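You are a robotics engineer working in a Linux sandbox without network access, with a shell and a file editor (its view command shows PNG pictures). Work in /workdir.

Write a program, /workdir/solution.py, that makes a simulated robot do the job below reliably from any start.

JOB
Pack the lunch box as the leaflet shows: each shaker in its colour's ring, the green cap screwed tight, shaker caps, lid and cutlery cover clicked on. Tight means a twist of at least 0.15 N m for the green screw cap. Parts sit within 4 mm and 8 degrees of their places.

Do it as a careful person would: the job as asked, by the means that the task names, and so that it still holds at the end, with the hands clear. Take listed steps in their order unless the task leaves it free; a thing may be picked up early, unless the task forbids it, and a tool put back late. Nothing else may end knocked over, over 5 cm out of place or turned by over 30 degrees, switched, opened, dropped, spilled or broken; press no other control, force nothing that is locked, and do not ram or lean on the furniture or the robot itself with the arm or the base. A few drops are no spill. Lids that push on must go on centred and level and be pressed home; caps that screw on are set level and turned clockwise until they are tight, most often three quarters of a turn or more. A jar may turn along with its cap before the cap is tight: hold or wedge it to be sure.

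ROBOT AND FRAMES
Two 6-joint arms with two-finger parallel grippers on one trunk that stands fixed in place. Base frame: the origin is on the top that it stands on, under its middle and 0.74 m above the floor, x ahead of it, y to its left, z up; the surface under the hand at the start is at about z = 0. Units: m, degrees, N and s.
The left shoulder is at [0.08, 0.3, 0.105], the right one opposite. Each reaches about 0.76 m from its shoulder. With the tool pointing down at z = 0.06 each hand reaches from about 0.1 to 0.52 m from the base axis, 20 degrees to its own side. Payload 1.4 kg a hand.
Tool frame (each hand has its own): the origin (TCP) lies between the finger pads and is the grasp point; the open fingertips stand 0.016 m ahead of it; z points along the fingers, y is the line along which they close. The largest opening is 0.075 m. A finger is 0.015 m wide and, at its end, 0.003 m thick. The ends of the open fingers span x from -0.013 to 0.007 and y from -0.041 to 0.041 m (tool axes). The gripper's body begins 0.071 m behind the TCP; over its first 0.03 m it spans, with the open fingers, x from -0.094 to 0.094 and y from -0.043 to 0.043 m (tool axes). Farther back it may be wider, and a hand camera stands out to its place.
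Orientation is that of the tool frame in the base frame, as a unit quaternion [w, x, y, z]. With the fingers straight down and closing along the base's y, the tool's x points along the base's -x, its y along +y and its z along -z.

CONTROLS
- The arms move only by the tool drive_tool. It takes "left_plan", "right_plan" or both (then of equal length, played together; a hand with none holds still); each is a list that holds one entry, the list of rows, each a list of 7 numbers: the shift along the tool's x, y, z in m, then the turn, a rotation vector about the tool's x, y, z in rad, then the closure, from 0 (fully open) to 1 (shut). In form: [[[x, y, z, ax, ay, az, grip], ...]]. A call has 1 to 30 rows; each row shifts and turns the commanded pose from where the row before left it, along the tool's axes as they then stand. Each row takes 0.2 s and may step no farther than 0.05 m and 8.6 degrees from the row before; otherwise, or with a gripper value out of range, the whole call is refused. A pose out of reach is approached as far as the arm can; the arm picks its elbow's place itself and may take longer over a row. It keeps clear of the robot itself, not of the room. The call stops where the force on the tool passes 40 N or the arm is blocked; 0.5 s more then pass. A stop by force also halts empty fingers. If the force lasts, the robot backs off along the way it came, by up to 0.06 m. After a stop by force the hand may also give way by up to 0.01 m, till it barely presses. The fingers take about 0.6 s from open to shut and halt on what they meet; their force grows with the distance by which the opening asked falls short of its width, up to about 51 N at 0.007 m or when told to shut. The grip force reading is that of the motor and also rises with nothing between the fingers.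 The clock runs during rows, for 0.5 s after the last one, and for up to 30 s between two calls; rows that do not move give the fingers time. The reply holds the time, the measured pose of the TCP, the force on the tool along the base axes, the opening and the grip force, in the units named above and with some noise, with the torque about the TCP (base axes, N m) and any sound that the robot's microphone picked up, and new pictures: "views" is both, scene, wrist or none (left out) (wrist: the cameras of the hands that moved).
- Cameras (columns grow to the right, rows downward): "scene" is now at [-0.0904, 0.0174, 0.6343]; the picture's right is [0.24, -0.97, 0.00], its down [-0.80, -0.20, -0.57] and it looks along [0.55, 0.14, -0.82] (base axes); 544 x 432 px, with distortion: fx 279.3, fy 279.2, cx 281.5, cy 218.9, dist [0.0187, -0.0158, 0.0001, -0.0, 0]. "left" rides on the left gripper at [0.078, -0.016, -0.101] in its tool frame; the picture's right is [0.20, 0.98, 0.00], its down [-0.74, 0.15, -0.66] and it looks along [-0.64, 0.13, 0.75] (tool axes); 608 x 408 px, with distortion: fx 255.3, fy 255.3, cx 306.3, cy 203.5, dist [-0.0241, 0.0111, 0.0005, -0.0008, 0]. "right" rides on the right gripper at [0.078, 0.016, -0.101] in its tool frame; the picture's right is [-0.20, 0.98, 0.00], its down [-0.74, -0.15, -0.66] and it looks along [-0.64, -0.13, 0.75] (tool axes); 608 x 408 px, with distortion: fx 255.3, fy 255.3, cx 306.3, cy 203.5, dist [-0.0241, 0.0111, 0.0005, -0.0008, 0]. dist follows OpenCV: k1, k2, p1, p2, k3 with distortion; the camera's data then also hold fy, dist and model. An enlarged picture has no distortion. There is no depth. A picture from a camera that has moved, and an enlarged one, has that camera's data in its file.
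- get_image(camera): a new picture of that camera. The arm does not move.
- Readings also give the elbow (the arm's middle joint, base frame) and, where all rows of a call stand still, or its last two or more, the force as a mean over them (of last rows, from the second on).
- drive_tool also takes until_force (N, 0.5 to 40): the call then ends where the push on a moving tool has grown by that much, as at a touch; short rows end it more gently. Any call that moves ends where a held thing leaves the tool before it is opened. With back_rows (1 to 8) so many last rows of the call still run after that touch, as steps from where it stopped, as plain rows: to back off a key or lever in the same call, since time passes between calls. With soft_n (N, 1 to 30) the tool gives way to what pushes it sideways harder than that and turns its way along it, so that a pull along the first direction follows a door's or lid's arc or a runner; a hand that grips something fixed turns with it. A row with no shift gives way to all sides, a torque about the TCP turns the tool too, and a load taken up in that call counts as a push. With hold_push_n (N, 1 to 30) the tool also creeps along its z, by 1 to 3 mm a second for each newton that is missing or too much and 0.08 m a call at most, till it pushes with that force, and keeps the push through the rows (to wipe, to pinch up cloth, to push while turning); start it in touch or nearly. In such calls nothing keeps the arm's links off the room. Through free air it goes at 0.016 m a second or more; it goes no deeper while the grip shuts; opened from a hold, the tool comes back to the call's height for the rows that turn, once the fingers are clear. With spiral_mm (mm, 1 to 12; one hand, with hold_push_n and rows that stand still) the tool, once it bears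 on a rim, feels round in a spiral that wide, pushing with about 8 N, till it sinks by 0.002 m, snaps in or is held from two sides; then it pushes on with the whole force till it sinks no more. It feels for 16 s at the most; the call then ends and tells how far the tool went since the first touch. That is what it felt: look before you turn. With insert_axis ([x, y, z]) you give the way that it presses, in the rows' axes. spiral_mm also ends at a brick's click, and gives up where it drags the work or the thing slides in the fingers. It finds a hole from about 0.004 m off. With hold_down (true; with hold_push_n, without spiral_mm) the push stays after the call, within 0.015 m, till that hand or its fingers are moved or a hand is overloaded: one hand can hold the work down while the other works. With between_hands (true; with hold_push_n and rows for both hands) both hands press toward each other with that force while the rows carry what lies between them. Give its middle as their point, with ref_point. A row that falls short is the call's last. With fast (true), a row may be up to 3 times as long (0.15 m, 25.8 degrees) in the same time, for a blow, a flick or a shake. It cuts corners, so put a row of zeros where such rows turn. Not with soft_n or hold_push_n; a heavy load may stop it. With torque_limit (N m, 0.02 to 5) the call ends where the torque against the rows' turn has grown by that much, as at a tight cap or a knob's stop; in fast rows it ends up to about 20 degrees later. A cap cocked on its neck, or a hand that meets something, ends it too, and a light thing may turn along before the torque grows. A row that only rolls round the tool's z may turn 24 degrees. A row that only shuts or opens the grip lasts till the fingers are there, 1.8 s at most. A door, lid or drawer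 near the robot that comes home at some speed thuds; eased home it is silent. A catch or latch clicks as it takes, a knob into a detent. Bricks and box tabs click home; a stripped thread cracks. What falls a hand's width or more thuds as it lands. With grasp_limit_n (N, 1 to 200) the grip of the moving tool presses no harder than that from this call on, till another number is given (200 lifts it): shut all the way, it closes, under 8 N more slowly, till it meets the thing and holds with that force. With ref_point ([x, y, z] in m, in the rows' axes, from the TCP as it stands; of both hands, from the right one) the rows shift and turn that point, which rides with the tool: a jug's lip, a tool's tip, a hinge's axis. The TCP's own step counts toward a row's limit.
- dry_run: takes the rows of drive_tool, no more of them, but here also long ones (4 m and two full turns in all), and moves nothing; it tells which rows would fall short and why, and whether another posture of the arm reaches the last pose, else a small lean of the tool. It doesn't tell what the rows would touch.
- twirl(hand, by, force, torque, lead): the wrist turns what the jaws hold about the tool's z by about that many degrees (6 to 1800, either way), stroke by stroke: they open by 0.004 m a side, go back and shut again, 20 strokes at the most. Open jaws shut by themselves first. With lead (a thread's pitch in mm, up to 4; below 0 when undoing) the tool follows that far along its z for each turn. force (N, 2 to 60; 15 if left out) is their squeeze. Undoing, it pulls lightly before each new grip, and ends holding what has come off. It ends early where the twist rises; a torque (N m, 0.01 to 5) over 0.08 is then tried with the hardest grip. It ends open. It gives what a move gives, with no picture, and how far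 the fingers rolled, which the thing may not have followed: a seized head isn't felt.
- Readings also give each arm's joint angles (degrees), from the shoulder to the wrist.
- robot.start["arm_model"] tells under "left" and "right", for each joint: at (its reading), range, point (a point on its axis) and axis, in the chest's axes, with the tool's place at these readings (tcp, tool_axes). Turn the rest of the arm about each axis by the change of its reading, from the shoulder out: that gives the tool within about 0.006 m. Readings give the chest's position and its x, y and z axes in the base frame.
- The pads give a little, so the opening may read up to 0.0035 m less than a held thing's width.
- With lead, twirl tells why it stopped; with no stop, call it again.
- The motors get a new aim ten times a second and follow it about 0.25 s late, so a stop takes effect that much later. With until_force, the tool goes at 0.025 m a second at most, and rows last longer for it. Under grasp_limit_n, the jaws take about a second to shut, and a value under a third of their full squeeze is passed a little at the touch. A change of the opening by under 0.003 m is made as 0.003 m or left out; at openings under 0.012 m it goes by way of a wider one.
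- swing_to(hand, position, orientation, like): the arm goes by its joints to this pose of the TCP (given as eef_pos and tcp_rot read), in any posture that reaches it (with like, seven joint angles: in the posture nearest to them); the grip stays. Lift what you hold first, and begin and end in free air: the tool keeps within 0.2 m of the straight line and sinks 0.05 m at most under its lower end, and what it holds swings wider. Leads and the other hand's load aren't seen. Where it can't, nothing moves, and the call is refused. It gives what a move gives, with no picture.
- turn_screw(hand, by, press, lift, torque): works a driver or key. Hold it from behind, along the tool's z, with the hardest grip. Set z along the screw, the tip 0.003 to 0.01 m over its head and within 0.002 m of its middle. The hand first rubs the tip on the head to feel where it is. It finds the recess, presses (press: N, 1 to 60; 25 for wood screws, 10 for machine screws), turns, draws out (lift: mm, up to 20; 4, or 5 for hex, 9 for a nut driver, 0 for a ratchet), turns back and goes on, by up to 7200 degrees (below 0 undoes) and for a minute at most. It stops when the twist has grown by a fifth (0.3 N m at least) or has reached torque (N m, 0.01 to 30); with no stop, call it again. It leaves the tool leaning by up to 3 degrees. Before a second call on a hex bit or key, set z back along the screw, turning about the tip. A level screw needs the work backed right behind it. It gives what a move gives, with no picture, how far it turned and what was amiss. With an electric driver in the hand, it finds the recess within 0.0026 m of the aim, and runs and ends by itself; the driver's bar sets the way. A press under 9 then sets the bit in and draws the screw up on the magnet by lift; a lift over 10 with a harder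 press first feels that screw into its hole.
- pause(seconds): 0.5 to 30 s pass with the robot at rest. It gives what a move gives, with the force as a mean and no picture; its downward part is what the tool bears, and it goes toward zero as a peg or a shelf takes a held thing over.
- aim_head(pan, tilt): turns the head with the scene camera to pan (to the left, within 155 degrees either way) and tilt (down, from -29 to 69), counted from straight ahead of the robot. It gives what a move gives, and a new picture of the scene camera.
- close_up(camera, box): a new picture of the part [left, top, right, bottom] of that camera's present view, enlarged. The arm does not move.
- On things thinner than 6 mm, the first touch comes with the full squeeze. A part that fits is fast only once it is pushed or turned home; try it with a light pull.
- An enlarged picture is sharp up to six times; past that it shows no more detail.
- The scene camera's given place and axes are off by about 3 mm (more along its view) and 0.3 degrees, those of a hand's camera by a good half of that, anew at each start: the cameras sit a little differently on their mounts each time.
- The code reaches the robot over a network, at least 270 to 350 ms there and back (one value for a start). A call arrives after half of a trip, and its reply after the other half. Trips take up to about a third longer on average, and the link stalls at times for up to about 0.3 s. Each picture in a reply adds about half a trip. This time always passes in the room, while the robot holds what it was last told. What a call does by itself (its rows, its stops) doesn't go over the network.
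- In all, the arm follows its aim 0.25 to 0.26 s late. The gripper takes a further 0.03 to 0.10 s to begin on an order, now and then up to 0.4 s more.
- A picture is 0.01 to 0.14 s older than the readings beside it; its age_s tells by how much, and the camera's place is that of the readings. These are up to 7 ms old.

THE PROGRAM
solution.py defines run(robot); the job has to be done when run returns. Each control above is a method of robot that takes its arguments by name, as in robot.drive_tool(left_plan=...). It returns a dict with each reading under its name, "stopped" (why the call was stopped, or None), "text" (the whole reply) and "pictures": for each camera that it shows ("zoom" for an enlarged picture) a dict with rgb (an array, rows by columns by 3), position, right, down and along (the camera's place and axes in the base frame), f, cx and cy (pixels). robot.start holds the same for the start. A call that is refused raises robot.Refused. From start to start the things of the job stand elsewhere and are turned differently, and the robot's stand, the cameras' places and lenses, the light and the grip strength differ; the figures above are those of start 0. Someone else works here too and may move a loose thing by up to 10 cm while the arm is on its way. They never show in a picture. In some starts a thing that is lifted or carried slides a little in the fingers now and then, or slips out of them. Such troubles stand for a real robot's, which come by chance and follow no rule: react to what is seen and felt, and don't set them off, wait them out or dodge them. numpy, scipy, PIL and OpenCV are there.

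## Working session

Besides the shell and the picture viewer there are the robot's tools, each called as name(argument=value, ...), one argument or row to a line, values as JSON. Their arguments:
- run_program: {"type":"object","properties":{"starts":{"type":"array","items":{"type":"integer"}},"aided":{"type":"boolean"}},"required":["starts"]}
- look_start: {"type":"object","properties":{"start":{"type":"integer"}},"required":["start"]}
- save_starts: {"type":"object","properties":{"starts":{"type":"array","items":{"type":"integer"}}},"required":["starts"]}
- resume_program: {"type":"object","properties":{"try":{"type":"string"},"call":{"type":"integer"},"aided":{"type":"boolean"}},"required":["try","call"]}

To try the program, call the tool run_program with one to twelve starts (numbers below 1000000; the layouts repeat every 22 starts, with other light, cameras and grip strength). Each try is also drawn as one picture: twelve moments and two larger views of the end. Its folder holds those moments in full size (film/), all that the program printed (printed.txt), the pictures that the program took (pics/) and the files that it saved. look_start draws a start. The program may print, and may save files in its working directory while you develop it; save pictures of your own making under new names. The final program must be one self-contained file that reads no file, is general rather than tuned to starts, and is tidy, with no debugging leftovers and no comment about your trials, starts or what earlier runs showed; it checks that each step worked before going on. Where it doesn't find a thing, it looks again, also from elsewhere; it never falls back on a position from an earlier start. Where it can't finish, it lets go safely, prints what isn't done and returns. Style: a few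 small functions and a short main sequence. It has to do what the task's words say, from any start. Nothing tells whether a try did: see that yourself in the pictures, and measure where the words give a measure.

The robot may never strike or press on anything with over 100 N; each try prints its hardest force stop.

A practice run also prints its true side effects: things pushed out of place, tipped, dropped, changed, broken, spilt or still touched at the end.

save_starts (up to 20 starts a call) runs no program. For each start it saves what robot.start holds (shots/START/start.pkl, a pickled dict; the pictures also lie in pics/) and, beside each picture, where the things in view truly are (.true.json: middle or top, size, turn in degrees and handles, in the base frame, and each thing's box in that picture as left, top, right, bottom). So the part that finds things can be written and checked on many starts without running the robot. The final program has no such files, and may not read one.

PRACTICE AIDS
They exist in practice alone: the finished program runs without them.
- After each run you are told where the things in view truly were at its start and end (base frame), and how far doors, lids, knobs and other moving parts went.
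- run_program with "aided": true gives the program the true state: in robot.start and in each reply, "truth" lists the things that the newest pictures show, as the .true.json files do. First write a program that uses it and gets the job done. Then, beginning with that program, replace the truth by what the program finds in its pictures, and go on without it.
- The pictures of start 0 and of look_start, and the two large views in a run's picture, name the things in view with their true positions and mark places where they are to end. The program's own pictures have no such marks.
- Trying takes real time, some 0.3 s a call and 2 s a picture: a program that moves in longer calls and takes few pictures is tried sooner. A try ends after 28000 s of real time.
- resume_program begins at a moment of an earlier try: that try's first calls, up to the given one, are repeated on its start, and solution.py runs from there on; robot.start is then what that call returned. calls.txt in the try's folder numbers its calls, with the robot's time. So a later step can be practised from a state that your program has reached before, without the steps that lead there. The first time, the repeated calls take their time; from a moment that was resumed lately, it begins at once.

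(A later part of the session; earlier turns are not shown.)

```bash
cd /workdir; cat src/k_plan.py src/h_scene.py src/c_parts.py
```

```text
# ---------------------------------------------------------------- choosing how to hold things

# `grasp` is the tool's pose in the thing's frame. It leans by `tilt` along the jaws and by `sway` across them.
Hold = namedtuple('Hold', 'arm grasp width gape tilt sway')
STROKE = 30


def holds(scene, part, sways=None):
    """The ways to hold a part, each with its cost. A ball takes any lean, anything else is set askew by a sway."""
    (low, high), ball = part.kind.pads, part.kind is TOMATO
    for tilt, sway in product((0, 12, -12, 24, -24, 35, -35, 45, -45, -55), sways or ((0, 13, -13) if ball else (0,))):
        axes = turn(y=-tilt) @ DOWN
        x, _, z = carried(axes, PAD).T
        pad = pose((0, 0, (low + high) / 2), (sway, 0, 0)) @ shift(-x[z - z.min() < high - low].mean(), 0, (low - high) / 2 - z.min())
        for (angle, along, across, width), arm in product(part.kind.holds, scene.arms):
            cost = (tilt / 15) ** 2 + (sway / (15 if ball else 7)) ** 2 + 5 * part.failures.count((arm.hand, tilt))
            gape = width + 5 + (0 if ball else abs(sway) / 2)
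            yield cost, Hold(arm, turn(z=angle) @ shift(along, across) @ pad @ axes, width, gape, tilt, sway)


def headroom(scene, part, at):
    """How far a part has to rise from a pose to be clear over all that is near."""
    near = [other for other in scene.parts.values() if other is not part and other.known and other.kind is not LEAFLET
            and apart(other.pose, at) < other.kind.radius + part.kind.radius + 20]
    return max([other.pose[2, 3] + other.kind.height + 10 - at[2, 3] for other in near] + [part.kind.height - part.kind.pads[0] + 18, 30])


def stance(scene, part, at, hold):
    """Of the tool poses for a hold on a part at a pose, the best: its cost and the pose."""
    rise = headroom(scene, part, at)
    strokes = (-STROKE, STROKE) if part.kind is GREEN_CAP and at[2, 3] > 20 else ()
    options = []
    for spin in np.arange(0, 360, part.kind.period or 15):
        tool = at @ turn(z=spin) @ hold.grasp
        if ease(hold.arm, tool, hold.gape) > 1:
            tools = [shift(z=up) @ tool for up in (0, 8, 20, rise)] + [at @ turn(z=spin + by) @ hold.grasp for by in strokes]
            spare = min(ease(hold.arm, each, hold.gape) for each in (tool, *tools[3:]))
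            if spare > 1:
                options.append((max(2 - spare / 5, 0) ** 2 + (hold.arm.solve(tool)[5] / 150) ** 2, tools))
    if not options:
        return np.inf, None
    costs, tools = (np.array(column) for column in zip(*options))
    gaps = room(scene, np.concatenate(tools), *hand_points(hold.arm.hand, hold.gape), part).reshape(len(tools), -1).min(1)
    costs += np.maximum(8 - gaps, 0) ** 2 / 6 + np.maximum(1.5 - gaps, 0) ** 2 * 5
    return costs.min(), tools[costs.argmin(), 0]


def rated(scene, part, at, options):
    """Pairs of cost and hold, with the cost of a stance at a pose added; the best first."""
    options = [(cost + stance(scene, part, at, hold)[0], hold) for cost, hold in options]
    return sorted((option for option in options if option[0] < 100), key=lambda option: option[0])


def free_spots(scene, part):
    """The poses on the table where a part would lie well clear of all others."""
    spots = np.array([pose((x, y, 0), (0, 0, angle)) for x in range(100, 520, 20) for y in range(-460, 720, 20)
                      for angle in np.arange(0, part.kind.period or 1, 30)])
    outline = part.kind.hem[:len(part.kind.hem) // 2]
    spots = spots[[scene.beyond(carried(spot, outline)).max() < 20 for spot in spots]]
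    points = np.concatenate([outline * (share, share, 0) + (0, 0, 13) for share in (1, 0.65, 0.25)])
    gaps = [room(scene, batch, points, np.full(len(points), 16), part) for batch in np.array_split(spots, len(spots) // 100)]
    return spots[np.concatenate(gaps) > 0]


def stretch(arm, points, least, most):
    """How far some points lie nearer to an arm or farther from it than is handy."""
    distance = norm(points[..., :2] - foot(arm.hand)[:2], axis=-1)
    return np.maximum(least - distance, 0) + np.maximum(distance - most, 0)


def plan(scene, part, target):
    """How to take a part to a target: the hold, and the spot where it first has to be put down for another, if any."""
    takes, gives = (rated(scene, part, at, holds(scene, part)) for at in (level(part.pose), target))
    if not gives:
        raise Trouble(f'no hand can get at the place of the {part.name}')
    best = [(cost, hold, None) for cost, hold in rated(scene, part, target, takes)[:1]] or [(np.inf, None, None)]
    if not takes and not part.kind.thin and part.kind is not COVER:
        takes = rated(scene, part, level(part.pose), holds(scene, part, (14, -14, 26, -26)))
    if not takes:
        return None, None
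    if best[0][0] > takes[0][0] + gives[0][0] + 8 and not part.kind.thin:
        spots = free_spots(scene, part)
        awkward = sum(stretch(each[0][1].arm, spots[:, :3, 3], 250, 370) for each in (takes, gives))
        for spot in spots[np.argsort(awkward + 0.05 * norm(spots[:, :2, 3] - target[:2, 3], axis=1))[:60:4]]:
            first, second = (rated(scene, part, spot, each[:4]) for each in (takes, gives))
            if first and second:
                best.append((first[0][0] + second[0][0] + 8, first[0][1], spot))
    cost, hold, spot = min(best, key=lambda option: option[0])
    print('plan', part.name, round(cost, 1), hold and (hold.arm.hand, hold.tilt + hold.sway / 100), None if spot is None else twist(spot)[[0, 1, 5]].round(), round(takes[0][0], 1), round(gives[0][0], 1))
    if hold is None:
        raise Trouble(f'there is no way to bring the {part.name} to its place')
    return hold, spot
# ---------------------------------------------------------------- the scene

class Part:
    """A thing in the room. It rides on its carrier, a part or an arm, if it has one.

    `doubt` is how far off its place may be; one that is `adrift` has been lost and may lie on anything."""

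    def __init__(self, name, kind):
        self.name, self.kind, self.carrier, self.offset = name, kind, None, shift(z=kind.foot)
        self.found, self.adrift, self.doubt = False, False, 7.0
        self.period, self.hold, self.origin, self.lookout, self.failures = kind.period, None, None, None, []

    @property
    def root(self):
        return self.carrier.root if isinstance(self.carrier, Part) else self

    @property
    def known(self):
        return self.root.found

    @property
    def pose(self):
        return self.offset if self.carrier is None else self.carrier.pose @ self.offset

    @property
    def body(self):
        return self.kind.solids, self.pose

    @property
    def hem(self):
        return carried(self.pose, self.kind.hem)

    def put(self, at, carrier=None):
        self.found, self.carrier, self.offset = True, carrier, at if carrier is None else inv(carrier.pose) @ at

    def lose(self, z=None):
        self.put(level(self.pose, z))
        self.found, self.adrift, self.doubt = False, True, 7.0

    def like(self, at):
        """Of the poses that look the same as this one, the one nearest to the part's present heading."""
        off = heading(at[:, 0]) - heading(self.pose[:, 0])
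        return at @ turn(z=(wrapped(off, self.period) if self.period else 0) - off)


class Scene:
    """The robot and what it knows of the things round it."""

    def __init__(self, robot):
        self.robot = robot
        self.arms = [Arm(robot, hand) for hand in SIDE]
        self.parts = {name: Part(name, kind) for name, kind in THINGS.items()}
        self.done, self.borders = set(), None

    def __getitem__(self, name):
        return self.parts[name]

    def bodies(self, *but):
        return [part.body for part in self.parts.values() if part.known and part not in but]

    def loose(self):
        """The things of the job that lie by themselves."""
        return [part for part in self.parts.values() if part.kind.holds and part.carrier is None]

    def stake_out(self):
        """Takes the stretch of table that the things of the job lie on as the one to work in."""
        self.borders = ConvexHull(np.concatenate([part.hem[:, :2] for part in self.loose() if part.known])).equations

    def beyond(self, points):
        return (points[..., :2] @ self.borders[:, :2].T + self.borders[:, 2]).max(-1)


def ground(scene, part, at):
    """The height of what a part would lie on at this place."""
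    flat = [other.body for other in scene.parts.values() if other.known and other.kind in (TRAY, DISH, BOX, LID, COVER)]
    return max(100 - cast(flat, np.r_[at[:2, 3], 100], np.array([[0, 0, -1.0]]))[0][0], 0) if part.kind.radius < 55 else at[2, 3]


def pick_out(scene, part, views, around=(250, 0), radius=1000):
    """Where some pictures show a part lying, apart from look-alikes that are known; None if they don't."""
    colour = part.kind.solids[0].colour
    taken = [other.body for other in scene.parts.values() if other is not part and other.known
             and (other.kind.solids[0].colour == colour or other.kind is LEAFLET)]
    for merit, at in search(views, part.kind, part.pose[2, 3], np.array(around), radius, taken)[:1]:
        if merit > part.kind.merit:
            sight = views[0].eye - at[:3, 3]
            return part.like(shift(*sight * (ground(scene, part, at) - at[2, 3]) / sight[2]) @ at)


def head_view(scene, pan, crops):
    """Enlarged pictures from the head at this pan. `crops` gives their boxes for the whole picture."""
    whole = View(scene.robot.aim_head(pan=pan, tilt=58)['pictures']['scene'])
    views = [View(scene.robot.close_up(camera='scene', box=box)['pictures']['zoom']) for box in crops(whole)]
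    for view in views:
        view.screens = [body for arm in scene.arms for body in arm.bodies()]
    return views


def halves(view):
    boxes = (np.tile(view.centre, 2) + view.focal[0] * np.array([-0.35, y - 0.28, 0.35, y + 0.28]) for y in (-0.24, 0.24))
    return [[int(edge) for edge in box] for box in boxes]


def survey(scene, parts):
    """Looks the table over from the head for these parts."""
    views = [view for pan in (70, 42, 14, -14, -42, -70) for view in head_view(scene, pan, halves)]
    arms, leaflet = views[0].screens, scene['leaflet']
    for part in parts:
        for view in views:
            view.screens = arms + [leaflet.body] * leaflet.known
        if part.name == 'rack':
            for _, at in search(views, RACKED, 0, np.zeros(2), 1200)[:1]:
                part.put(at)
                scene['long divider'].put(at @ shift(0, 22, 6))
                scene['short divider'].put(at @ shift(0, -22, 6))
        elif part.name == 'rest':
            if scene['fork'].known:
                part.put(level(scene['fork'].pose, 0) @ shift(y=26.5))
        else:
            for zone in [(part.pose[:2, 3], 150)] * part.adrift + [()]:
                if not part.known and (at := pick_out(scene, part, views, *zone)) is not None:
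                    part.put(at)
# ---------------------------------------------------------------- parts

# For each colour: its tint less that of the table's wood, and how much that varies.
COLOURS = {
    'wood': ((0, 0, 0), (0.45, 0.04, 0.06)),
    'teal': ((-0.5, -0.85, 0.27), (0.6, 0.22, 0.08)),
    'white': ((0.25, -0.12, 0.21), (0.3, 0.04, 0.05)),
    'black': ((-1.3, -0.08, 0.17), (0.3, 0.1, 0.1)),
    'steel': ((-0.27, -0.11, 0.18), (0.2, 0.04, 0.05)),
    'green': ((-0.33, -0.55, -0.65), (0.4, 0.12, 0.2)),
    'orange': ((-0.29, 0.43, -0.58), (0.4, 0.08, 0.2)),
    'tomato': ((-0.33, 0.18, -1.2), (0.4, 0.06, 0.3)),
    'blue': ((-0.15, -0.62, 0.65), (0.4, 0.14, 0.12)),
    'yellow': ((-0.1, 0.02, -0.39), (0.3, 0.1, 0.11)),
    'amber': ((-0.69, 0.1, -0.6), (0.3, 0.05, 0.18)),
    'slate': ((-0.23, -0.21, 0.47), (0.35, 0.06, 0.06)),
    'walnut': ((-1.0, 0.18, -0.15), (0.3, 0.06, 0.08)),
    'oak': ((-0.4, 0.06, -0.12), (0.3, 0.05, 0.08)),
    'robot': ((-1.2, -0.1, 0.2), (0.4, 0.1, 0.1)),
}


class Kind:
    """A kind of thing, with its origin under its middle and x along its length.

    It looks the same after a turn by `period` (0: round). The first `telling` solids are those to search for, in
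    steps of `step`, at the height `foot`; a find needs that `merit`. Each of the `holds` is a heading, a place along
    and across it, and the width there; the fingers cover the heights `pads` and close with `force`."""

    def __init__(self, solids, period, step, telling=1, merit=0.45, foot=0, holds=(), pads=(0, 0), force=50):
        self.solids, self.period, self.step, self.merit, self.foot = solids, period, step, merit, foot
        self.holds, self.pads, self.force, self.soft = holds, pads, force, force < 5
        self.rims = [(solid.colour, *solid.rim(32 // telling)) for solid in solids[:telling]]
        self.hem = np.concatenate([np.c_[places, spans[:, k]] for _, places, _, spans in self.rims for k in (0, 1)])
        self.points = np.concatenate([solid.points for solid in solids])
        self.radius, self.height = norm(self.points[:, :2], axis=1).max(), self.points[:, 2].max()
        self.thin = np.ptp(self.points[:, 1]) < 5


def ring(colour, bore, x):
    """A ring on the box's floor, with its lead-in."""
    return [Solid(colour, drum(bore + 3, FLOOR, 11.1, x, ROW), drum(bore, FLOOR, 11.1, x, ROW)),
            Solid(colour, drum(bore + 3, 11.1, 13.3, x, ROW), lathe([(bore, 11.1), (bore + 2.8, 13.3)], x, ROW))]


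def slot(angle, wall):
    """The two ribs on a wall of the box that take a divider."""
    profile = ((2, FLOOR), (5, FLOOR), (2, 35.5), (5, 39.5), (4.2, 39.5))
    return [Solid('teal', carried(turn(z=angle), [(x, side * y, z) for x in (wall - 5, wall) for y, z in profile])) for side in (-1, 1)]


def shaker(colour):
    solids = [Solid(colour, drum(10, 0, 35.5)), Solid('steel', lathe([(8.1, 35.5), (8.1, 40.5), (7, 42.7)]))]
    return Kind(solids, 0, 2.5, 2, holds=[(0, 0, 0, 20)], pads=(19, 35), force=25)


def shaker_cap(colour):
    return Kind([Solid(colour, lathe([(11.9, 0), (11.9, 11.2), (7, 12)]))], 0, 2.5, holds=[(0, 0, 0, 23.8)], pads=(1.5, 11))


def cutlery(colour, head):
    solids = [Solid(colour, rounded(93, 10.2, 0, 8, 2.8, -21)), Solid(colour, head)]
    return Kind(solids, 360, 3, 2, foot=12, holds=[(0, -5, 0, 10), (180, 5, 0, 10)], pads=(1, 8), force=25)


def divider(length, notch, places):
    solids = [Solid('white', block(length, 3, 0, 36), block(4, 3, notch, notch + 18))]
    return Kind(solids, 180, 5, foot=6, holds=[(0, x, 0, 3) for x in places], pads=(18, 36))


FLOOR, ROW = 3.6, 35.75
POT_X, SALT_X, PEPPER_X, SEATS_X = 28.6, 66.6, 95.3, (88.7, 22.9, 55.8)
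BOX = Kind([Solid('teal', block(226, 146, 0, 42), block(220, 140, FLOOR, 42)),
            *ring('white', 10.75, SALT_X), *ring('black', 10.75, PEPPER_X), *ring('teal', 20.75, POT_X),
            *slot(0, 110), *slot(90, 70), *slot(180, 110), *slot(270, 70),
            *(Solid('teal', drum(11, FLOOR, 5.5, x, -ROW), drum(8, FLOOR, 5.5, x, -ROW)) for x in SEATS_X)], 360, 9,
           holds=[(angle, 25, across, 3) for angle, across in ((0, 71.5), (0, -71.5), (180, 71.5), (180, -71.5))], pads=(26, 42))
LID = Kind([Solid('teal', block(233.5, 153.5, 0, 25)),
            Solid('teal', np.r_[block(149.5, 55.5, 25, 35.8), block(145.3, 51.3, 38, 38)], block(144.5, 50.5, 25, 38)),
            Solid('teal', block(144.5, 2.6, 25, 34.3))], 180, 9, holds=[(0, 0, 0, 55.5)], pads=(27, 38))
COVER = Kind([Solid('white', block(157, 62.6, 0, 9)), Solid('white', block(48.5, 11.4, 9, 20))], 180, 5,
             holds=[(0, 0, 0, 12), (90, 0, 0, 50)], pads=(10.5, 20))
LONG_DIVIDER, SHORT_DIVIDER = divider(219, 18, [0]), divider(139, 0, [-18, 28])
ICE_PACK = Kind([Solid('blue', rounded(92, 45, 0, 36, 3.5))], 180, 5, holds=[(0, 0, 0, 45)], pads=(19, 33), force=25)
FRITTATA = Kind([Solid('yellow', rounded(43, 43, 0, 30, 3))], 90, 4, holds=[(0, 0, 0, 43)], pads=(13, 28), force=3)
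TOMATO = Kind([Solid('tomato', globe(12.3) + (0, 0, 12))], 0, 2.5, holds=[(0, 0, 0, 24)], pads=(7, 18), force=3)
POT = Kind([Solid('amber', drum(20, 0, 34)), Solid('white', lathe([(17.2, 34), (17.2, 42.7), (16, 44)]), drum(14, 34, 44))],
           0, 2.5, 2, holds=[(0, 0, 0, 40)], pads=(18, 34), force=15)
SALT, PEPPER, WHITE_CAP, BLACK_CAP = shaker('white'), shaker('black'), shaker_cap('white'), shaker_cap('black')
GREEN_CAP = Kind([Solid('green', lathe([(21.2, 0), (21.2, 11.9), (18.5, 15.5)]))], 0, 3, holds=[(0, 0, 0, 43)], pads=(1.5, 12))
SPOON = cutlery('green', lathe([(6, 0.2), (10, 8)]) * (2.24, 1, 1) + (46, 0, 0))
FORK = cutlery('orange', np.r_[block(31.5, 20, 2.5, 5.5, 51.75), block(1, 9, 2.5, 5.5, 25.5)])

LEAFLET = Kind([Solid('teal', carried(turn(y=30), block(0.6, 94.5, 13, 75, -0.3, -150))),
                Solid('white', [(x, y, z) for x, z in ((0, 0), (151, 262), (186, 0)) for y in (-213, 213)])], 360, 8)
BOARD = Kind([Solid('walnut', block(240, 226, 0, 10)), Solid('yellow', block(214, 200, 10, 40))], 180, 9, merit=0.2)
TRAY = Kind([Solid('slate', block(146, 62, 0, 6))], 180, 6)
DISH = Kind([Solid('white', block(163, 46, 0, 6))], 180, 5)
RACK = Kind([Solid('oak', block(100, 15, 0, 19, 0, y)) for y in (-31, -13, 13, 31)], 180, 5)
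REST = Kind([Solid('oak', block(10, 86, 0, 12, x)) for x in (-42, 42)], 180, 5)
RACKED = Kind([Solid('white', block(219, 3, 6, 42, 0, 22)), Solid('white', block(139, 3, 6, 42, 0, -22)), *RACK.solids], 360, 5, 2)

THINGS = {'leaflet': LEAFLET, 'box': BOX, 'lid': LID, 'cover': COVER, 'rack': RACK, 'long divider': LONG_DIVIDER,
          'short divider': SHORT_DIVIDER, 'board': BOARD, 'tray': TRAY, 'dish': DISH, 'ice pack': ICE_PACK,
          'frittata 1': FRITTATA, 'frittata 2': FRITTATA, 'tomato 1': TOMATO, 'tomato 2': TOMATO, 'tomato 3': TOMATO,
          'pot': POT, 'salt shaker': SALT, 'pepper shaker': PEPPER, 'green cap': GREEN_CAP, 'white cap': WHITE_CAP,
          'black cap': BLACK_CAP, 'spoon': SPOON, 'fork': FORK, 'rest': REST}
```

```bash
cd /workdir; source dev/sh.sh; cat dev/sh.sh; grep -v "^\s*$" runs/024_start57/printed.txt | sed -n 1,140p | cut -c1-200
```

```text
L () 
{ 
    awk "/--- $2/{c++} c>=1" runs/$1/log.txt | sed 's/  */ /g' | grep -v "blur\| at \[" | head -${3:-40} | cut -c1-160
}
calls 424 t 1001.9 cpu 84 MB 285
```

```bash
cd /workdir; source dev/sh.sh; L 024_start57 "long divider" 70; echo; L 024_start28 "long divider" 70
```

```text
--- long divider # 80
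room [-60. -36. -2. -0. 0. 50.] [70. 0.] left 0
 locate box 0.89 881 [-1.2 -0.5 -0.9 -0.2 0.1 -0. ]
 locate box 0.9 839 [-0.2 0.1 0. -0.1 0.1 0. ]
 grasp box [-0.2 0.3 0.3 -0.1 -0.1 -0.2] opening 2.8 3 51.0
plan long divider 2.7 ('left', 0.0) None 2.6 0.2
 side view 0.99 [-50. 0. 15. -0. -0. 0.]
 locate long divider 0.95 258 [-0.2 1.1 -0.1 0.1 0. 0.1]
 grasp long divider [ 0.4 -0.1 1.6 0.1 0.3 -0.3] opening 2.4 3 50.7
 along long divider 1.0 211 0.03 [ 0. 0. 0. 0. -0. -0.1]
 locate box 0.78 814 [-0.9 -0.7 2.2 0.1 0. -0.6]
 along long divider 0.99 286 1.2 [-0. 1.3 -0. 0.2 0. -0. ]
 regrip [280. 400. 0. 0. 0. 30.]
 along long divider 1.0 289 0.43 [-0. 0.6 0. 0. -0. 0.1]
 locate box 0.91 813 [ 0.5 -0.4 1.4 0. 0.3 0.4]
 along long divider 0.99 287 0.94 [ 0. 1.1 0. 0.2 -0. 0. ]
 regrip [280. 400. 0. 0. 0. 30.]
 along long divider 1.0 291 0.39 [-0. 0.4 -0. -0.2 -0. 0.2]
 locate box 0.9 809 [ 0.1 -0.1 0.2 0. 0.2 0. ]
 along long divider 0.99 290 1.07 [ 0. 1. 0. 0.2 0. -0.2]
 regrip [280. 400. 0. 0. 0. 30.]
 along long divider 1.0 290 0.63 [ 0. 0.5 -0. -0.2 -0. 0. ]
 locate box 0.87 816 [-0.2 0. -0.2 0. 0.2 -0. ]
 along long divider 0.99 290 0.6 [ 0. 0.8 0. 0.3 -0. 0. ]
 regrip [280. 400. 0. 0. 0. 30.]
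 along long divider 1.0 290 0.27 [-0. 0.5 0. 0. -0. 0.2]
TROUBLE the long divider cannot be lined up with the box
--- long divider # 162
plan long divider 2.9 ('left', 0.0) None 2.7 0.2
 side view 0.99 [-50. 0. 15. 0. 0. 0.]
 locate long divider 0.9 263 [ 0.5 0.2 -0.1 0.1 0. 0.5]
 grasp long divider [-0.2 -0.7 0.7 0.3 0.2 -0.1] opening 2.4 3 51.3
 along long divider 1.0 208 -0.31 [-0. -0.2 0. 0.1 -0. 0.1]
 locate box 0.88 822 [-0.1 -0.1 0.1 0. 0.1 0. ]
 along long divider 0.99 286 0.78 [ 0. 1. -0. 0.4 -0. 0.1]
 regrip [280. 400. 0. 0. 0. 30.]
 along long divider 1.0 290 0.33 [-0. 0.5 0. 0. -0. 0.1]
 locate box 0.89 813 [-0. 0.1 0.1 0. 0.1 -0. ]
 along long divider 0.99 290 1.28 [ 0. 1.3 0. 0.3 -0. -0.1]
 regrip [280. 400. 0. 0. 0. 30.]
 along long divider 1.0 289 0.3 [ 0. 0.5 0. 0.1 -0. 0.2]
 locate box 0.9 812 [ 0.3 0. -0. 0. 0.1 0. ]
 along long divider 0.99 289 1.07 [ 0. 1.1 0. 0.2 -0. -0.1]
 regrip [280. 400. 0. 0. 0. 30.]
 along long divider 1.0 291 0.46 [-0. 0.6 0. 0.1 -0. 0.2]
 locate box 0.88 818 [-0. 0.2 0.1 0. 0. -0. ]
 along long divider 0.99 290 0.72 [ 0. 0.8 0. 0.3 -0. -0.1]
 regrip [280. 400. 0. 0. 0. 30.]
 along long divider 1.0 290 0.17 [-0. 0.4 0. 0.1 -0. 0.3]
TROUBLE the long divider cannot be lined up with the box
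--- long divider # 238
plan long divider 3.0 ('left', 0.0) None 2.8 0.2
 side view 0.99 [-50. 0. 15. 0. -0. -0.]
 locate long divider 0.94 226 [-3.5 0.1 -0. -0.1 0. 0.6]
 grasp long divider [-0.1 -1.3 0.9 0.4 0.2 -0. ] opening 2.4 3 50.9
 along long divider 1.0 215 0.0 [ 0. -0. -0. -0.1 -0. -0. ]
 locate box 0.91 807 [ 0.1 -0. -0. 0. 0. 0. ]
 along long divider 0.99 287 0.97 [-0. 1.2 0. 0.3 0. 0.1]
 regrip [280. 400. 0. 0. 0. 30.]
 along long divider 1.0 289 0.47 [-0. 0.6 -0. -0. -0. 0.2]
 locate box 0.91 816 [-0.1 -0.2 -0.1 0. 0. 0. ]
 along long divider 0.99 288 0.63 [ 0. 0.6 0. 0.2 -0. -0.1]
 regrip [280. 400. 0. 0. 0. 30.]
 along long divider 1.0 290 0.18 [-0. 0.3 0. 0.1 -0. 0.1]
 locate box 0.89 810 [-0. 0. 0.1 0. 0. -0. ]
 along long divider 0.99 289 1.43 [ 0. 1.3 -0. 0.2 -0. -0.3]
 regrip [280. 400. 0. 0. 0. 30.]
 along long divider 1.0 289 0.53 [-0. 0.7 0. 0.1 -0. 0.2]
 locate box 0.89 815 [-0.1 0. -0.1 0. 0. -0. ]
 along long divider 0.99 289 0.67 [ 0. 0.7 0. 0.2 -0. -0. ]

--- long divider # 82
room [ 0. -24. -0. 0. -0. -20.] [40. 0.] left 0
 locate box 0.86 905 [ 1.1 -2.2 1.3 0.2 -0.1 0.3]
 locate box 0.9 877 [ 0.3 0.1 0.5 0.1 -0.1 -0. ]
 grasp box [ 0.6 0.6 0.8 -0.2 0.4 0. ] opening 2.6 3 58.4
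plan long divider 2.6 ('left', 0.0) None 2.4 0.2
 side view 0.75 [ 0. 0. 15. -0. -0. 40.]
 locate long divider 0.94 320 [-0.9 -0.3 -0.6 0. -0. -0.3]
 grasp long divider [ 0.2 -0.4 0.7 -0. -0.2 -0. ] opening 2.2 3 57.8
 along long divider 1.0 211 -0.5 [ 0. -0.3 0. -0. 0. 0.3]
 locate box 0.93 836 [-1.4 0.8 0.9 0.2 0. 0.7]
 along long divider 0.99 287 1.09 [ 0. 1.3 -0. 0.3 -0. -0. ]
 regrip [280. 540. 0. 0. 0. 30.]
 along long divider 1.0 288 -0.09 [0. 0.1 0. 0.1 0. 0.2]
 locate box 0.94 837 [ 0.1 -0.2 -0.2 0.2 -0. -0. ]
 along long divider 0.99 290 1.14 [ 0. 1.1 -0. 0.1 -0. -0.1]
 regrip [280. 540. 0. 0. 0. 30.]
 along long divider 1.0 289 -0.18 [-0. 0. -0. 0. -0. 0.3]
 locate box 0.93 832 [ 0.1 0.3 0.1 0.1 -0. -0. ]
 along long divider 0.99 290 1.19 [ 0. 1.2 0. 0.1 -0. -0.1]
 regrip [280. 540. 0. 0. 0. 30.]
 along long divider 1.0 289 -0.14 [ 0. -0.1 -0. -0.1 -0. 0.1]
 locate box 0.93 824 [-0.1 -0.1 0.2 0.1 -0. 0.1]
 along long divider 0.98 290 0.93 [ 0. 1.2 0. 0.1 -0. 0.2]
 regrip [280. 540. 0. 0. 0. 30.]
 along long divider 1.0 288 -0.04 [0. 0.2 0. 0.1 0. 0.2]
TROUBLE the long divider cannot be lined up with the box
--- long divider # 163
plan long divider 3.4 ('left', 0.0) None 3.1 0.2
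 side view 0.89 [ 60. -70. 15. -0. -0. -0.]
 search long divider 0.06 207 [-49.4 -26.6 0. 0. -0. -1.6]
 lost long divider 0.41 282
TROUBLE the long divider is not where it was
--- long divider # 175
plan long divider 5.8 ('left', -12.0) None 5.6 0.8
 side view 0.93 [-45. 54. 15. -4. 12. 40.]
 locate long divider 0.76 332 [-2.2 -2.3 1.4 0.6 -0.6 -0.1]
 grasp long divider [-0.4 0.2 -0.1 0.2 0. -0.1] opening 0.0 3 26.3
TROUBLE the fingers missed the long divider
--- long divider # 207
plan long divider 9.5 ('left', 35.0) None 9.0 0.9
 side view 0.86 [-38. -32. 15. 12. -34. 39.]
 lost long divider 0.05 306
TROUBLE the long divider is not where it was
--- long divider # 210
plan long divider 2.5 ('left', 12.0) None 2.2 0.9
 side view 0.87 [ -0. -0. 15. 0. -0. -80.]
 search long divider 0.59 394 [-30.8 10.7 -0. -0. 0. -0.2]
 locate long divider 0.7 401 [-30.8 9.7 -1.1 -1.5 0.5 -0.5]
 side view 0.82 [ 0. 0. 15. -0. -0. 80.]
 locate long divider 0.66 413 [ 1.2 -1.3 0.4 -8. 0.5 -0.1]
 grasp long divider [-0.4 0.3 -0.4 0.2 0.2 -0. ] opening 0.0 3 16.9
TROUBLE the fingers missed the long divider
--- long divider # 244
plan long divider 5.8 ('left', -24.0) None 5.7 2.7
 side view 0.88 [46. 39. 15. -8. 23. 39.]
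 locate long divider 0.74 210 [ 0. -0.2 0.5 4. -0.4 0. ]
 grasp long divider [-1.9 1.2 -0.3 -0.4 0.1 -0.3] opening 0.0 3 30.2
TROUBLE the fingers missed the long divider
--- long divider # 252
plan long divider 6.1 ('left', 24.0) None 5.7 2.9
 side view 0.78 [ 0. -0. 15. -0. -0. 80.]
 search long divider 0.46 411 [ 80.8 -32.8 -2.3 5.5 -0.3 -5.3]
 locate long divider 0.78 357 [ 80.2 -33.1 -2.9 5.6 0.1 -5.6]
 side view 0.88 [ 0. 0. 15. 0. -0. -80.]
 search long divider 0.58 418 [ 7.9 -4.1 0.1 -0.1 -0.4 0.3]
 lost long divider 0.58 405
TROUBLE the long divider is not where it was
Not done: long divider, short divider, frittata 1, frittata 2, ice pack, tomato 1, tomato 2, tomato 3, pepper shaker, salt shaker, pot, black cap, white cap, gr
```

```bash
cd /workdir; cat dev/calls.py dev/held.py dev/harness.py; ls runs/024_start57/fits | head -60
```

```text
import sys; sys.path.insert(0,'/workdir/dev')
from lib import *
d,h,a,b=sys.argv[1],sys.argv[2],int(sys.argv[3]),int(sys.argv[4]); names=sys.argv[5:]
for n,name,k,r in pickle.load(open('runs/%s/log.pkl'%d,'rb')):
    if a<=n<=b and h+'_eef_pos' in r:
        T=[' '.join('%d'%round(1000*v) for v in t['centre'])+' y%d t%d'%(t['yaw'],t['tilt']) for t in r.get('truth') or [] if t['name'] in names]
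        print(n,name[:5],len(k.get(h+'_plan',[[]])[0]),(1000*np.array(r[h+'_eef_pos'])).round(1),np.delete(r[h+'_joint angles'],2),r[h+'_contact_force'],r[h+'_moment'][2],round(1000*r[h+'_opening'],1),'|'.join(T))
"""held.py RUN...: error of the held part's fit against the truth, relative to the box (in the tool's axes)."""
import sys; sys.path.insert(0,'/workdir/dev')
from sv import *
for d in [d for a in sys.argv[1:] for d in sorted(glob.glob('runs/%s*'%a))]:
    print(d); last=None
    for k in pickle.load(open(d+'/kept.pkl','rb')):
        n=k['name'].rstrip(' 123'); T=k['truth'].get(TRUE.get(n,n)); B=k['truth'].get('lunch box')
        if not T or not B or 'box' not in k['parts']: continue
        kind=THINGS[k['name']]; mid=(kind.points.min(0)+kind.points.max(0))/2
        t=min((1000*np.array(t['centre']) for t in T),key=lambda c:norm(c-k['pose'][:3,3]))
        t=carried(k['parts']['box']@inv(truth_pose(B[0])),t)
        e=[k['tool'][:3,:3].T@(carried(k[w],mid)-t) for w in('guess','pose')]
        if (k['name'],k['n']//40)!=last: print(' ',k['n'],k['name'],k['hand'][0],'guess',e[0].round(1),'fit',e[1].round(1))
        last=k['name'],k['n']//40
"""Development wrapper: logs calls, saves fit overlays, pickles the scene at checkpoints."""
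import sys,traceback,types
sys.path.insert(0,'/workdir/dev')
import lib
from lib import *
G=lib.__dict__
LOG=open('log.txt','w',buffering=1)
def log(*a): print(*a,file=LOG)
KNOWN={'time','chest position','chest axes','head pan, tilt',''}
class Rec:
    def __init__(s,robot): s.r=robot; s.Refused=robot.Refused; s.start=robot.start; s.n=0; s.truth={}; s.log=[]; s.t=0; s.kept=[]; s.lags=[]; s.see(robot.start)
    scene=None; cap=1400
    def keep(s,view,part,fit):
        v=copy(view); v.__dict__={k:x for k,x in v.__dict__.items() if k not in('smooth','tint','screens')}; v._likeness={}
        s.kept.append(dict(n=s.n,view=v,name=part.name,guess=fit.guess,pose=fit.pose,tool=part.carrier.pose,hand=part.carrier.hand,parts={n:p.pose for n,p in s.scene.parts.items() if p.known},truth=dict(s.fresh)))
    def mark(s,scene,step):
        log('  TRUE',inbox(s,scene[step.part])); save(scene,step.part)
    def see(s,r):
        seen={}
        for t in r.get('truth') or []: seen.setdefault(t['name'],[]).append(t)
        s.truth.update(seen); s.fresh=seen
    def __getattr__(s,n):
        if n.startswith('__'): raise AttributeError(n)
        def f(**k):
            s.n+=1
            if s.n>s.cap: raise KeyboardInterrupt('cap')
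            r=getattr(s.r,n)(**k); s.see(r); s.last=r; s.t=r.get('time',s.t)
            s.log.append((s.n,n,{a:b for a,b in k.items()},{a:b for a,b in r.items() if a not in('pictures',)}))
            if n=='drive_tool' and s.scene:
                for a in s.scene.arms:
                    if a.hand+'_plan' in k: s.lags.append((s.n,a.hand,a.joints.copy(),joints_for(a.hand,reading(r,a.hand)),a.aim.copy(),a.goal.copy(),a.sense.copy(),0,a.push,len(k[a.hand+'_plan'][0])))
            if r.get('stopped'): log('#%d STOP'%s.n,r['stopped'])
            t=r.get('text','')
            for l in t.split('\n'):
                if l.split(':')[0] not in KNOWN and not l.startswith(('stops so far','stopped in','left_','right_','left joints','right joints')) and n in('drive_tool','swing_to'): log('#%d'%s.n,l[:200])
            return r
        return f
TRUE={'box':'lunch box','lid':'lunch box lid','cover':'cutlery cover','frittata':'frittata square','tomato':'orange tomato','pot':'dressing pot','green cap':'green screw cap','white cap':'white shaker cap','black cap':'black shaker cap','spoon':'travel spoon','fork':'travel fork'}
def true_of(R,part):
    n=part.name.rstrip(' 123'); T=[truth_pose(t) for t in R.truth.get(TRUE.get(n,n),[])]
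    return min(T,key=lambda t:norm(t[:3,3]-part.pose[:3,3])) if T and part.known else None
def err(R,part,at=None):
    t=true_of(R,part); at=part.pose if at is None else at
    if t is None: return None
    return np.r_[at[:3,3]-t[:3,3],wrapped(heading(at[:,0])-heading(t[:,0]),part.kind.period) if part.kind.period else 0].round(1)
def save(scene,name):
    ix={id(a):a.hand for a in scene.arms}; ix.update({id(p):p.name for p in scene.parts.values()})
    d=dict(n=scene.robot.n,origin=getattr(scene,'origin',os.getcwd()),arms=[{k:v for k,v in a.__dict__.items() if k not in('robot','frame')} for a in scene.arms],
      parts={n:dict({k:v for k,v in p.__dict__.items() if k not in('kind','carrier','hold')},carrier=ix.get(id(p.carrier))) for n,p in scene.parts.items()},
      scene={k:v for k,v in scene.__dict__.items() if k not in('robot','arms','parts')})
    pickle.dump(d,open('ck_%s.pkl'%name.replace(' ','_'),'wb')); log('== checkpoint',name,'call',scene.robot.n,'t',scene.robot.t,'cpu %.0f'%time.process_time())
def load(R,f):
    d=pickle.load(open(f,'rb')); scene=Scene.__new__(Scene); scene.robot=R; scene.arms=[]; scene.__dict__.update(d.get('scene',{})); scene.origin=d.get('origin',os.path.dirname(f))
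    for a in d['arms']:
        arm=Arm.__new__(Arm); arm.__dict__.update(push=0,refused=[],heard=''); arm.__dict__.update(a); arm.robot=R; scene.arms.append(arm)
        if 'frame' not in a: arm.frame=View(load_pic(scene.origin+'/pics/000_%s.png'%arm.hand))
        else: arm.frame=a['frame']
    scene.parts={n:Part(n,G['THINGS'][n]) for n in d['parts']}
    ix={a.hand:a for a in scene.arms}; ix.update(scene.parts)
    for n,p in d['parts'].items(): scene.parts[n].__dict__.update(p,carrier=ix.get(p['carrier']))
    if R is not None: R.n=d['n']; R.scene=scene
    return scene
def main(fn):
    def run(robot):
        R=Rec(robot); G['print']=log
        try: fn(R)
        except BaseException: traceback.print_exc(file=LOG); print(traceback.format_exc()[-600:])
        pickle.dump(R.log,open('log.pkl','wb')); pickle.dump(R.lags,open('lags.pkl','wb')); pickle.dump([dict(k,view=k['view'].__dict__) for k in R.kept],open('kept.pkl','wb')); import resource; print('calls',R.n,'t',R.t,'cpu %.0f'%time.process_time(),'MB',resource.getrusage(0).ru_maxrss//1000)
    return run
# ---- overlays of every fit made through refit
_refit=G['refit']; os.makedirs('fits',exist_ok=True)
def refit(scene,part,view,*a,**k):
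    f=_refit(scene,part,view,*a,**k)
    if scene.robot is not None and getattr(f,'outlines',None):
        im=cv2.resize(view.rgb,None,fx=2,fy=2,interpolation=cv2.INTER_CUBIC); o=f.outlines[0]; P=view.pixels(carried(f.pose,o.points))*2+.5
        for p,c in zip(P,o.coloured): cv2.circle(im,(int(p[0]*16),int(p[1]*16)),14,(255,0,255) if c else (255,255,0),-1,cv2.LINE_AA,4)
        lo=np.maximum(P.min(0)-60,0).astype(int); hi=(P.max(0)+60).astype(int)
        refit.n+=1; cv2.imwrite('fits/%03d_%d_%s.jpg'%(scene.robot.n,refit.n%10,part.name.replace(' ','_')),im[lo[1]:hi[1],lo[0]:hi[0],::-1])
    return f
refit.n=0; G['refit']=refit
def inbox(R,part,base='lunch box'):
    n=part.name.rstrip(' 123'); T=R.truth.get(TRUE.get(n,n),[]); b=R.truth.get(base)
    if not T or not b or not part.known: return None
    t=min(T,key=lambda t:norm(truth_pose(t)[:3,3]-part.pose[:3,3]))
    return '%s tilt %s top %.0f%s'%(twist(inv(truth_pose(b[0]))@truth_pose(t))[[0,1,2,5]].round(1),t['tilt'],1000*t['foot_top_z'][1],'' if t['name'] in R.fresh and base in R.fresh else ' stale')
def survey_errors(R,scene):
    E={n:err(R,p) if p.known else 'MISSING' for n,p in scene.parts.items() if p.kind.holds}
    G_=[e for e in E.values() if isinstance(e,np.ndarray)]
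    if not G_: return [n for n,e in E.items() if isinstance(e,str)]
    m=np.median(G_,0)*(1,1,0,0)
    return m[:2],{n:e if isinstance(e,str) else (e-m).round() for n,e in E.items() if isinstance(e,str) or e is not None and abs(e-m).max()>4}
084_1_box.jpg
084_2_box.jpg
086_3_box.jpg
097_4_frittata_1.jpg
097_5_long_divider.jpg
103_6_long_divider.jpg
107_7_box.jpg
107_8_box.jpg
108_9_long_divider.jpg
118_0_long_divider.jpg
121_1_box.jpg
121_2_box.jpg
122_3_long_divider.jpg
133_4_long_divider.jpg
136_5_box.jpg
136_6_box.jpg
137_7_long_divider.jpg
147_8_long_divider.jpg
150_0_box.jpg
150_9_box.jpg
151_1_long_divider.jpg
161_2_long_divider.jpg
175_3_frittata_1.jpg
175_4_long_divider.jpg
181_5_long_divider.jpg
185_6_box.jpg
185_7_box.jpg
186_8_long_divider.jpg
195_9_long_divider.jpg
198_0_box.jpg
198_1_box.jpg
199_2_long_divider.jpg
209_3_long_divider.jpg
212_4_box.jpg
212_5_box.jpg
213_6_long_divider.jpg
223_7_long_divider.jpg
226_8_box.jpg
226_9_box.jpg
227_0_long_divider.jpg
237_1_long_divider.jpg
250_2_frittata_1.jpg
250_3_long_divider.jpg
254_4_long_divider.jpg
258_5_box.jpg
258_6_box.jpg
259_7_long_divider.jpg
268_8_long_divider.jpg
271_0_box.jpg
271_9_box.jpg
272_1_long_divider.jpg
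282_2_long_divider.jpg
285_3_box.jpg
285_4_box.jpg
286_5_long_divider.jpg
296_6_long_divider.jpg
299_7_box.jpg
299_8_box.jpg
300_9_long_divider.jpg
310_0_long_divider.jpg
```

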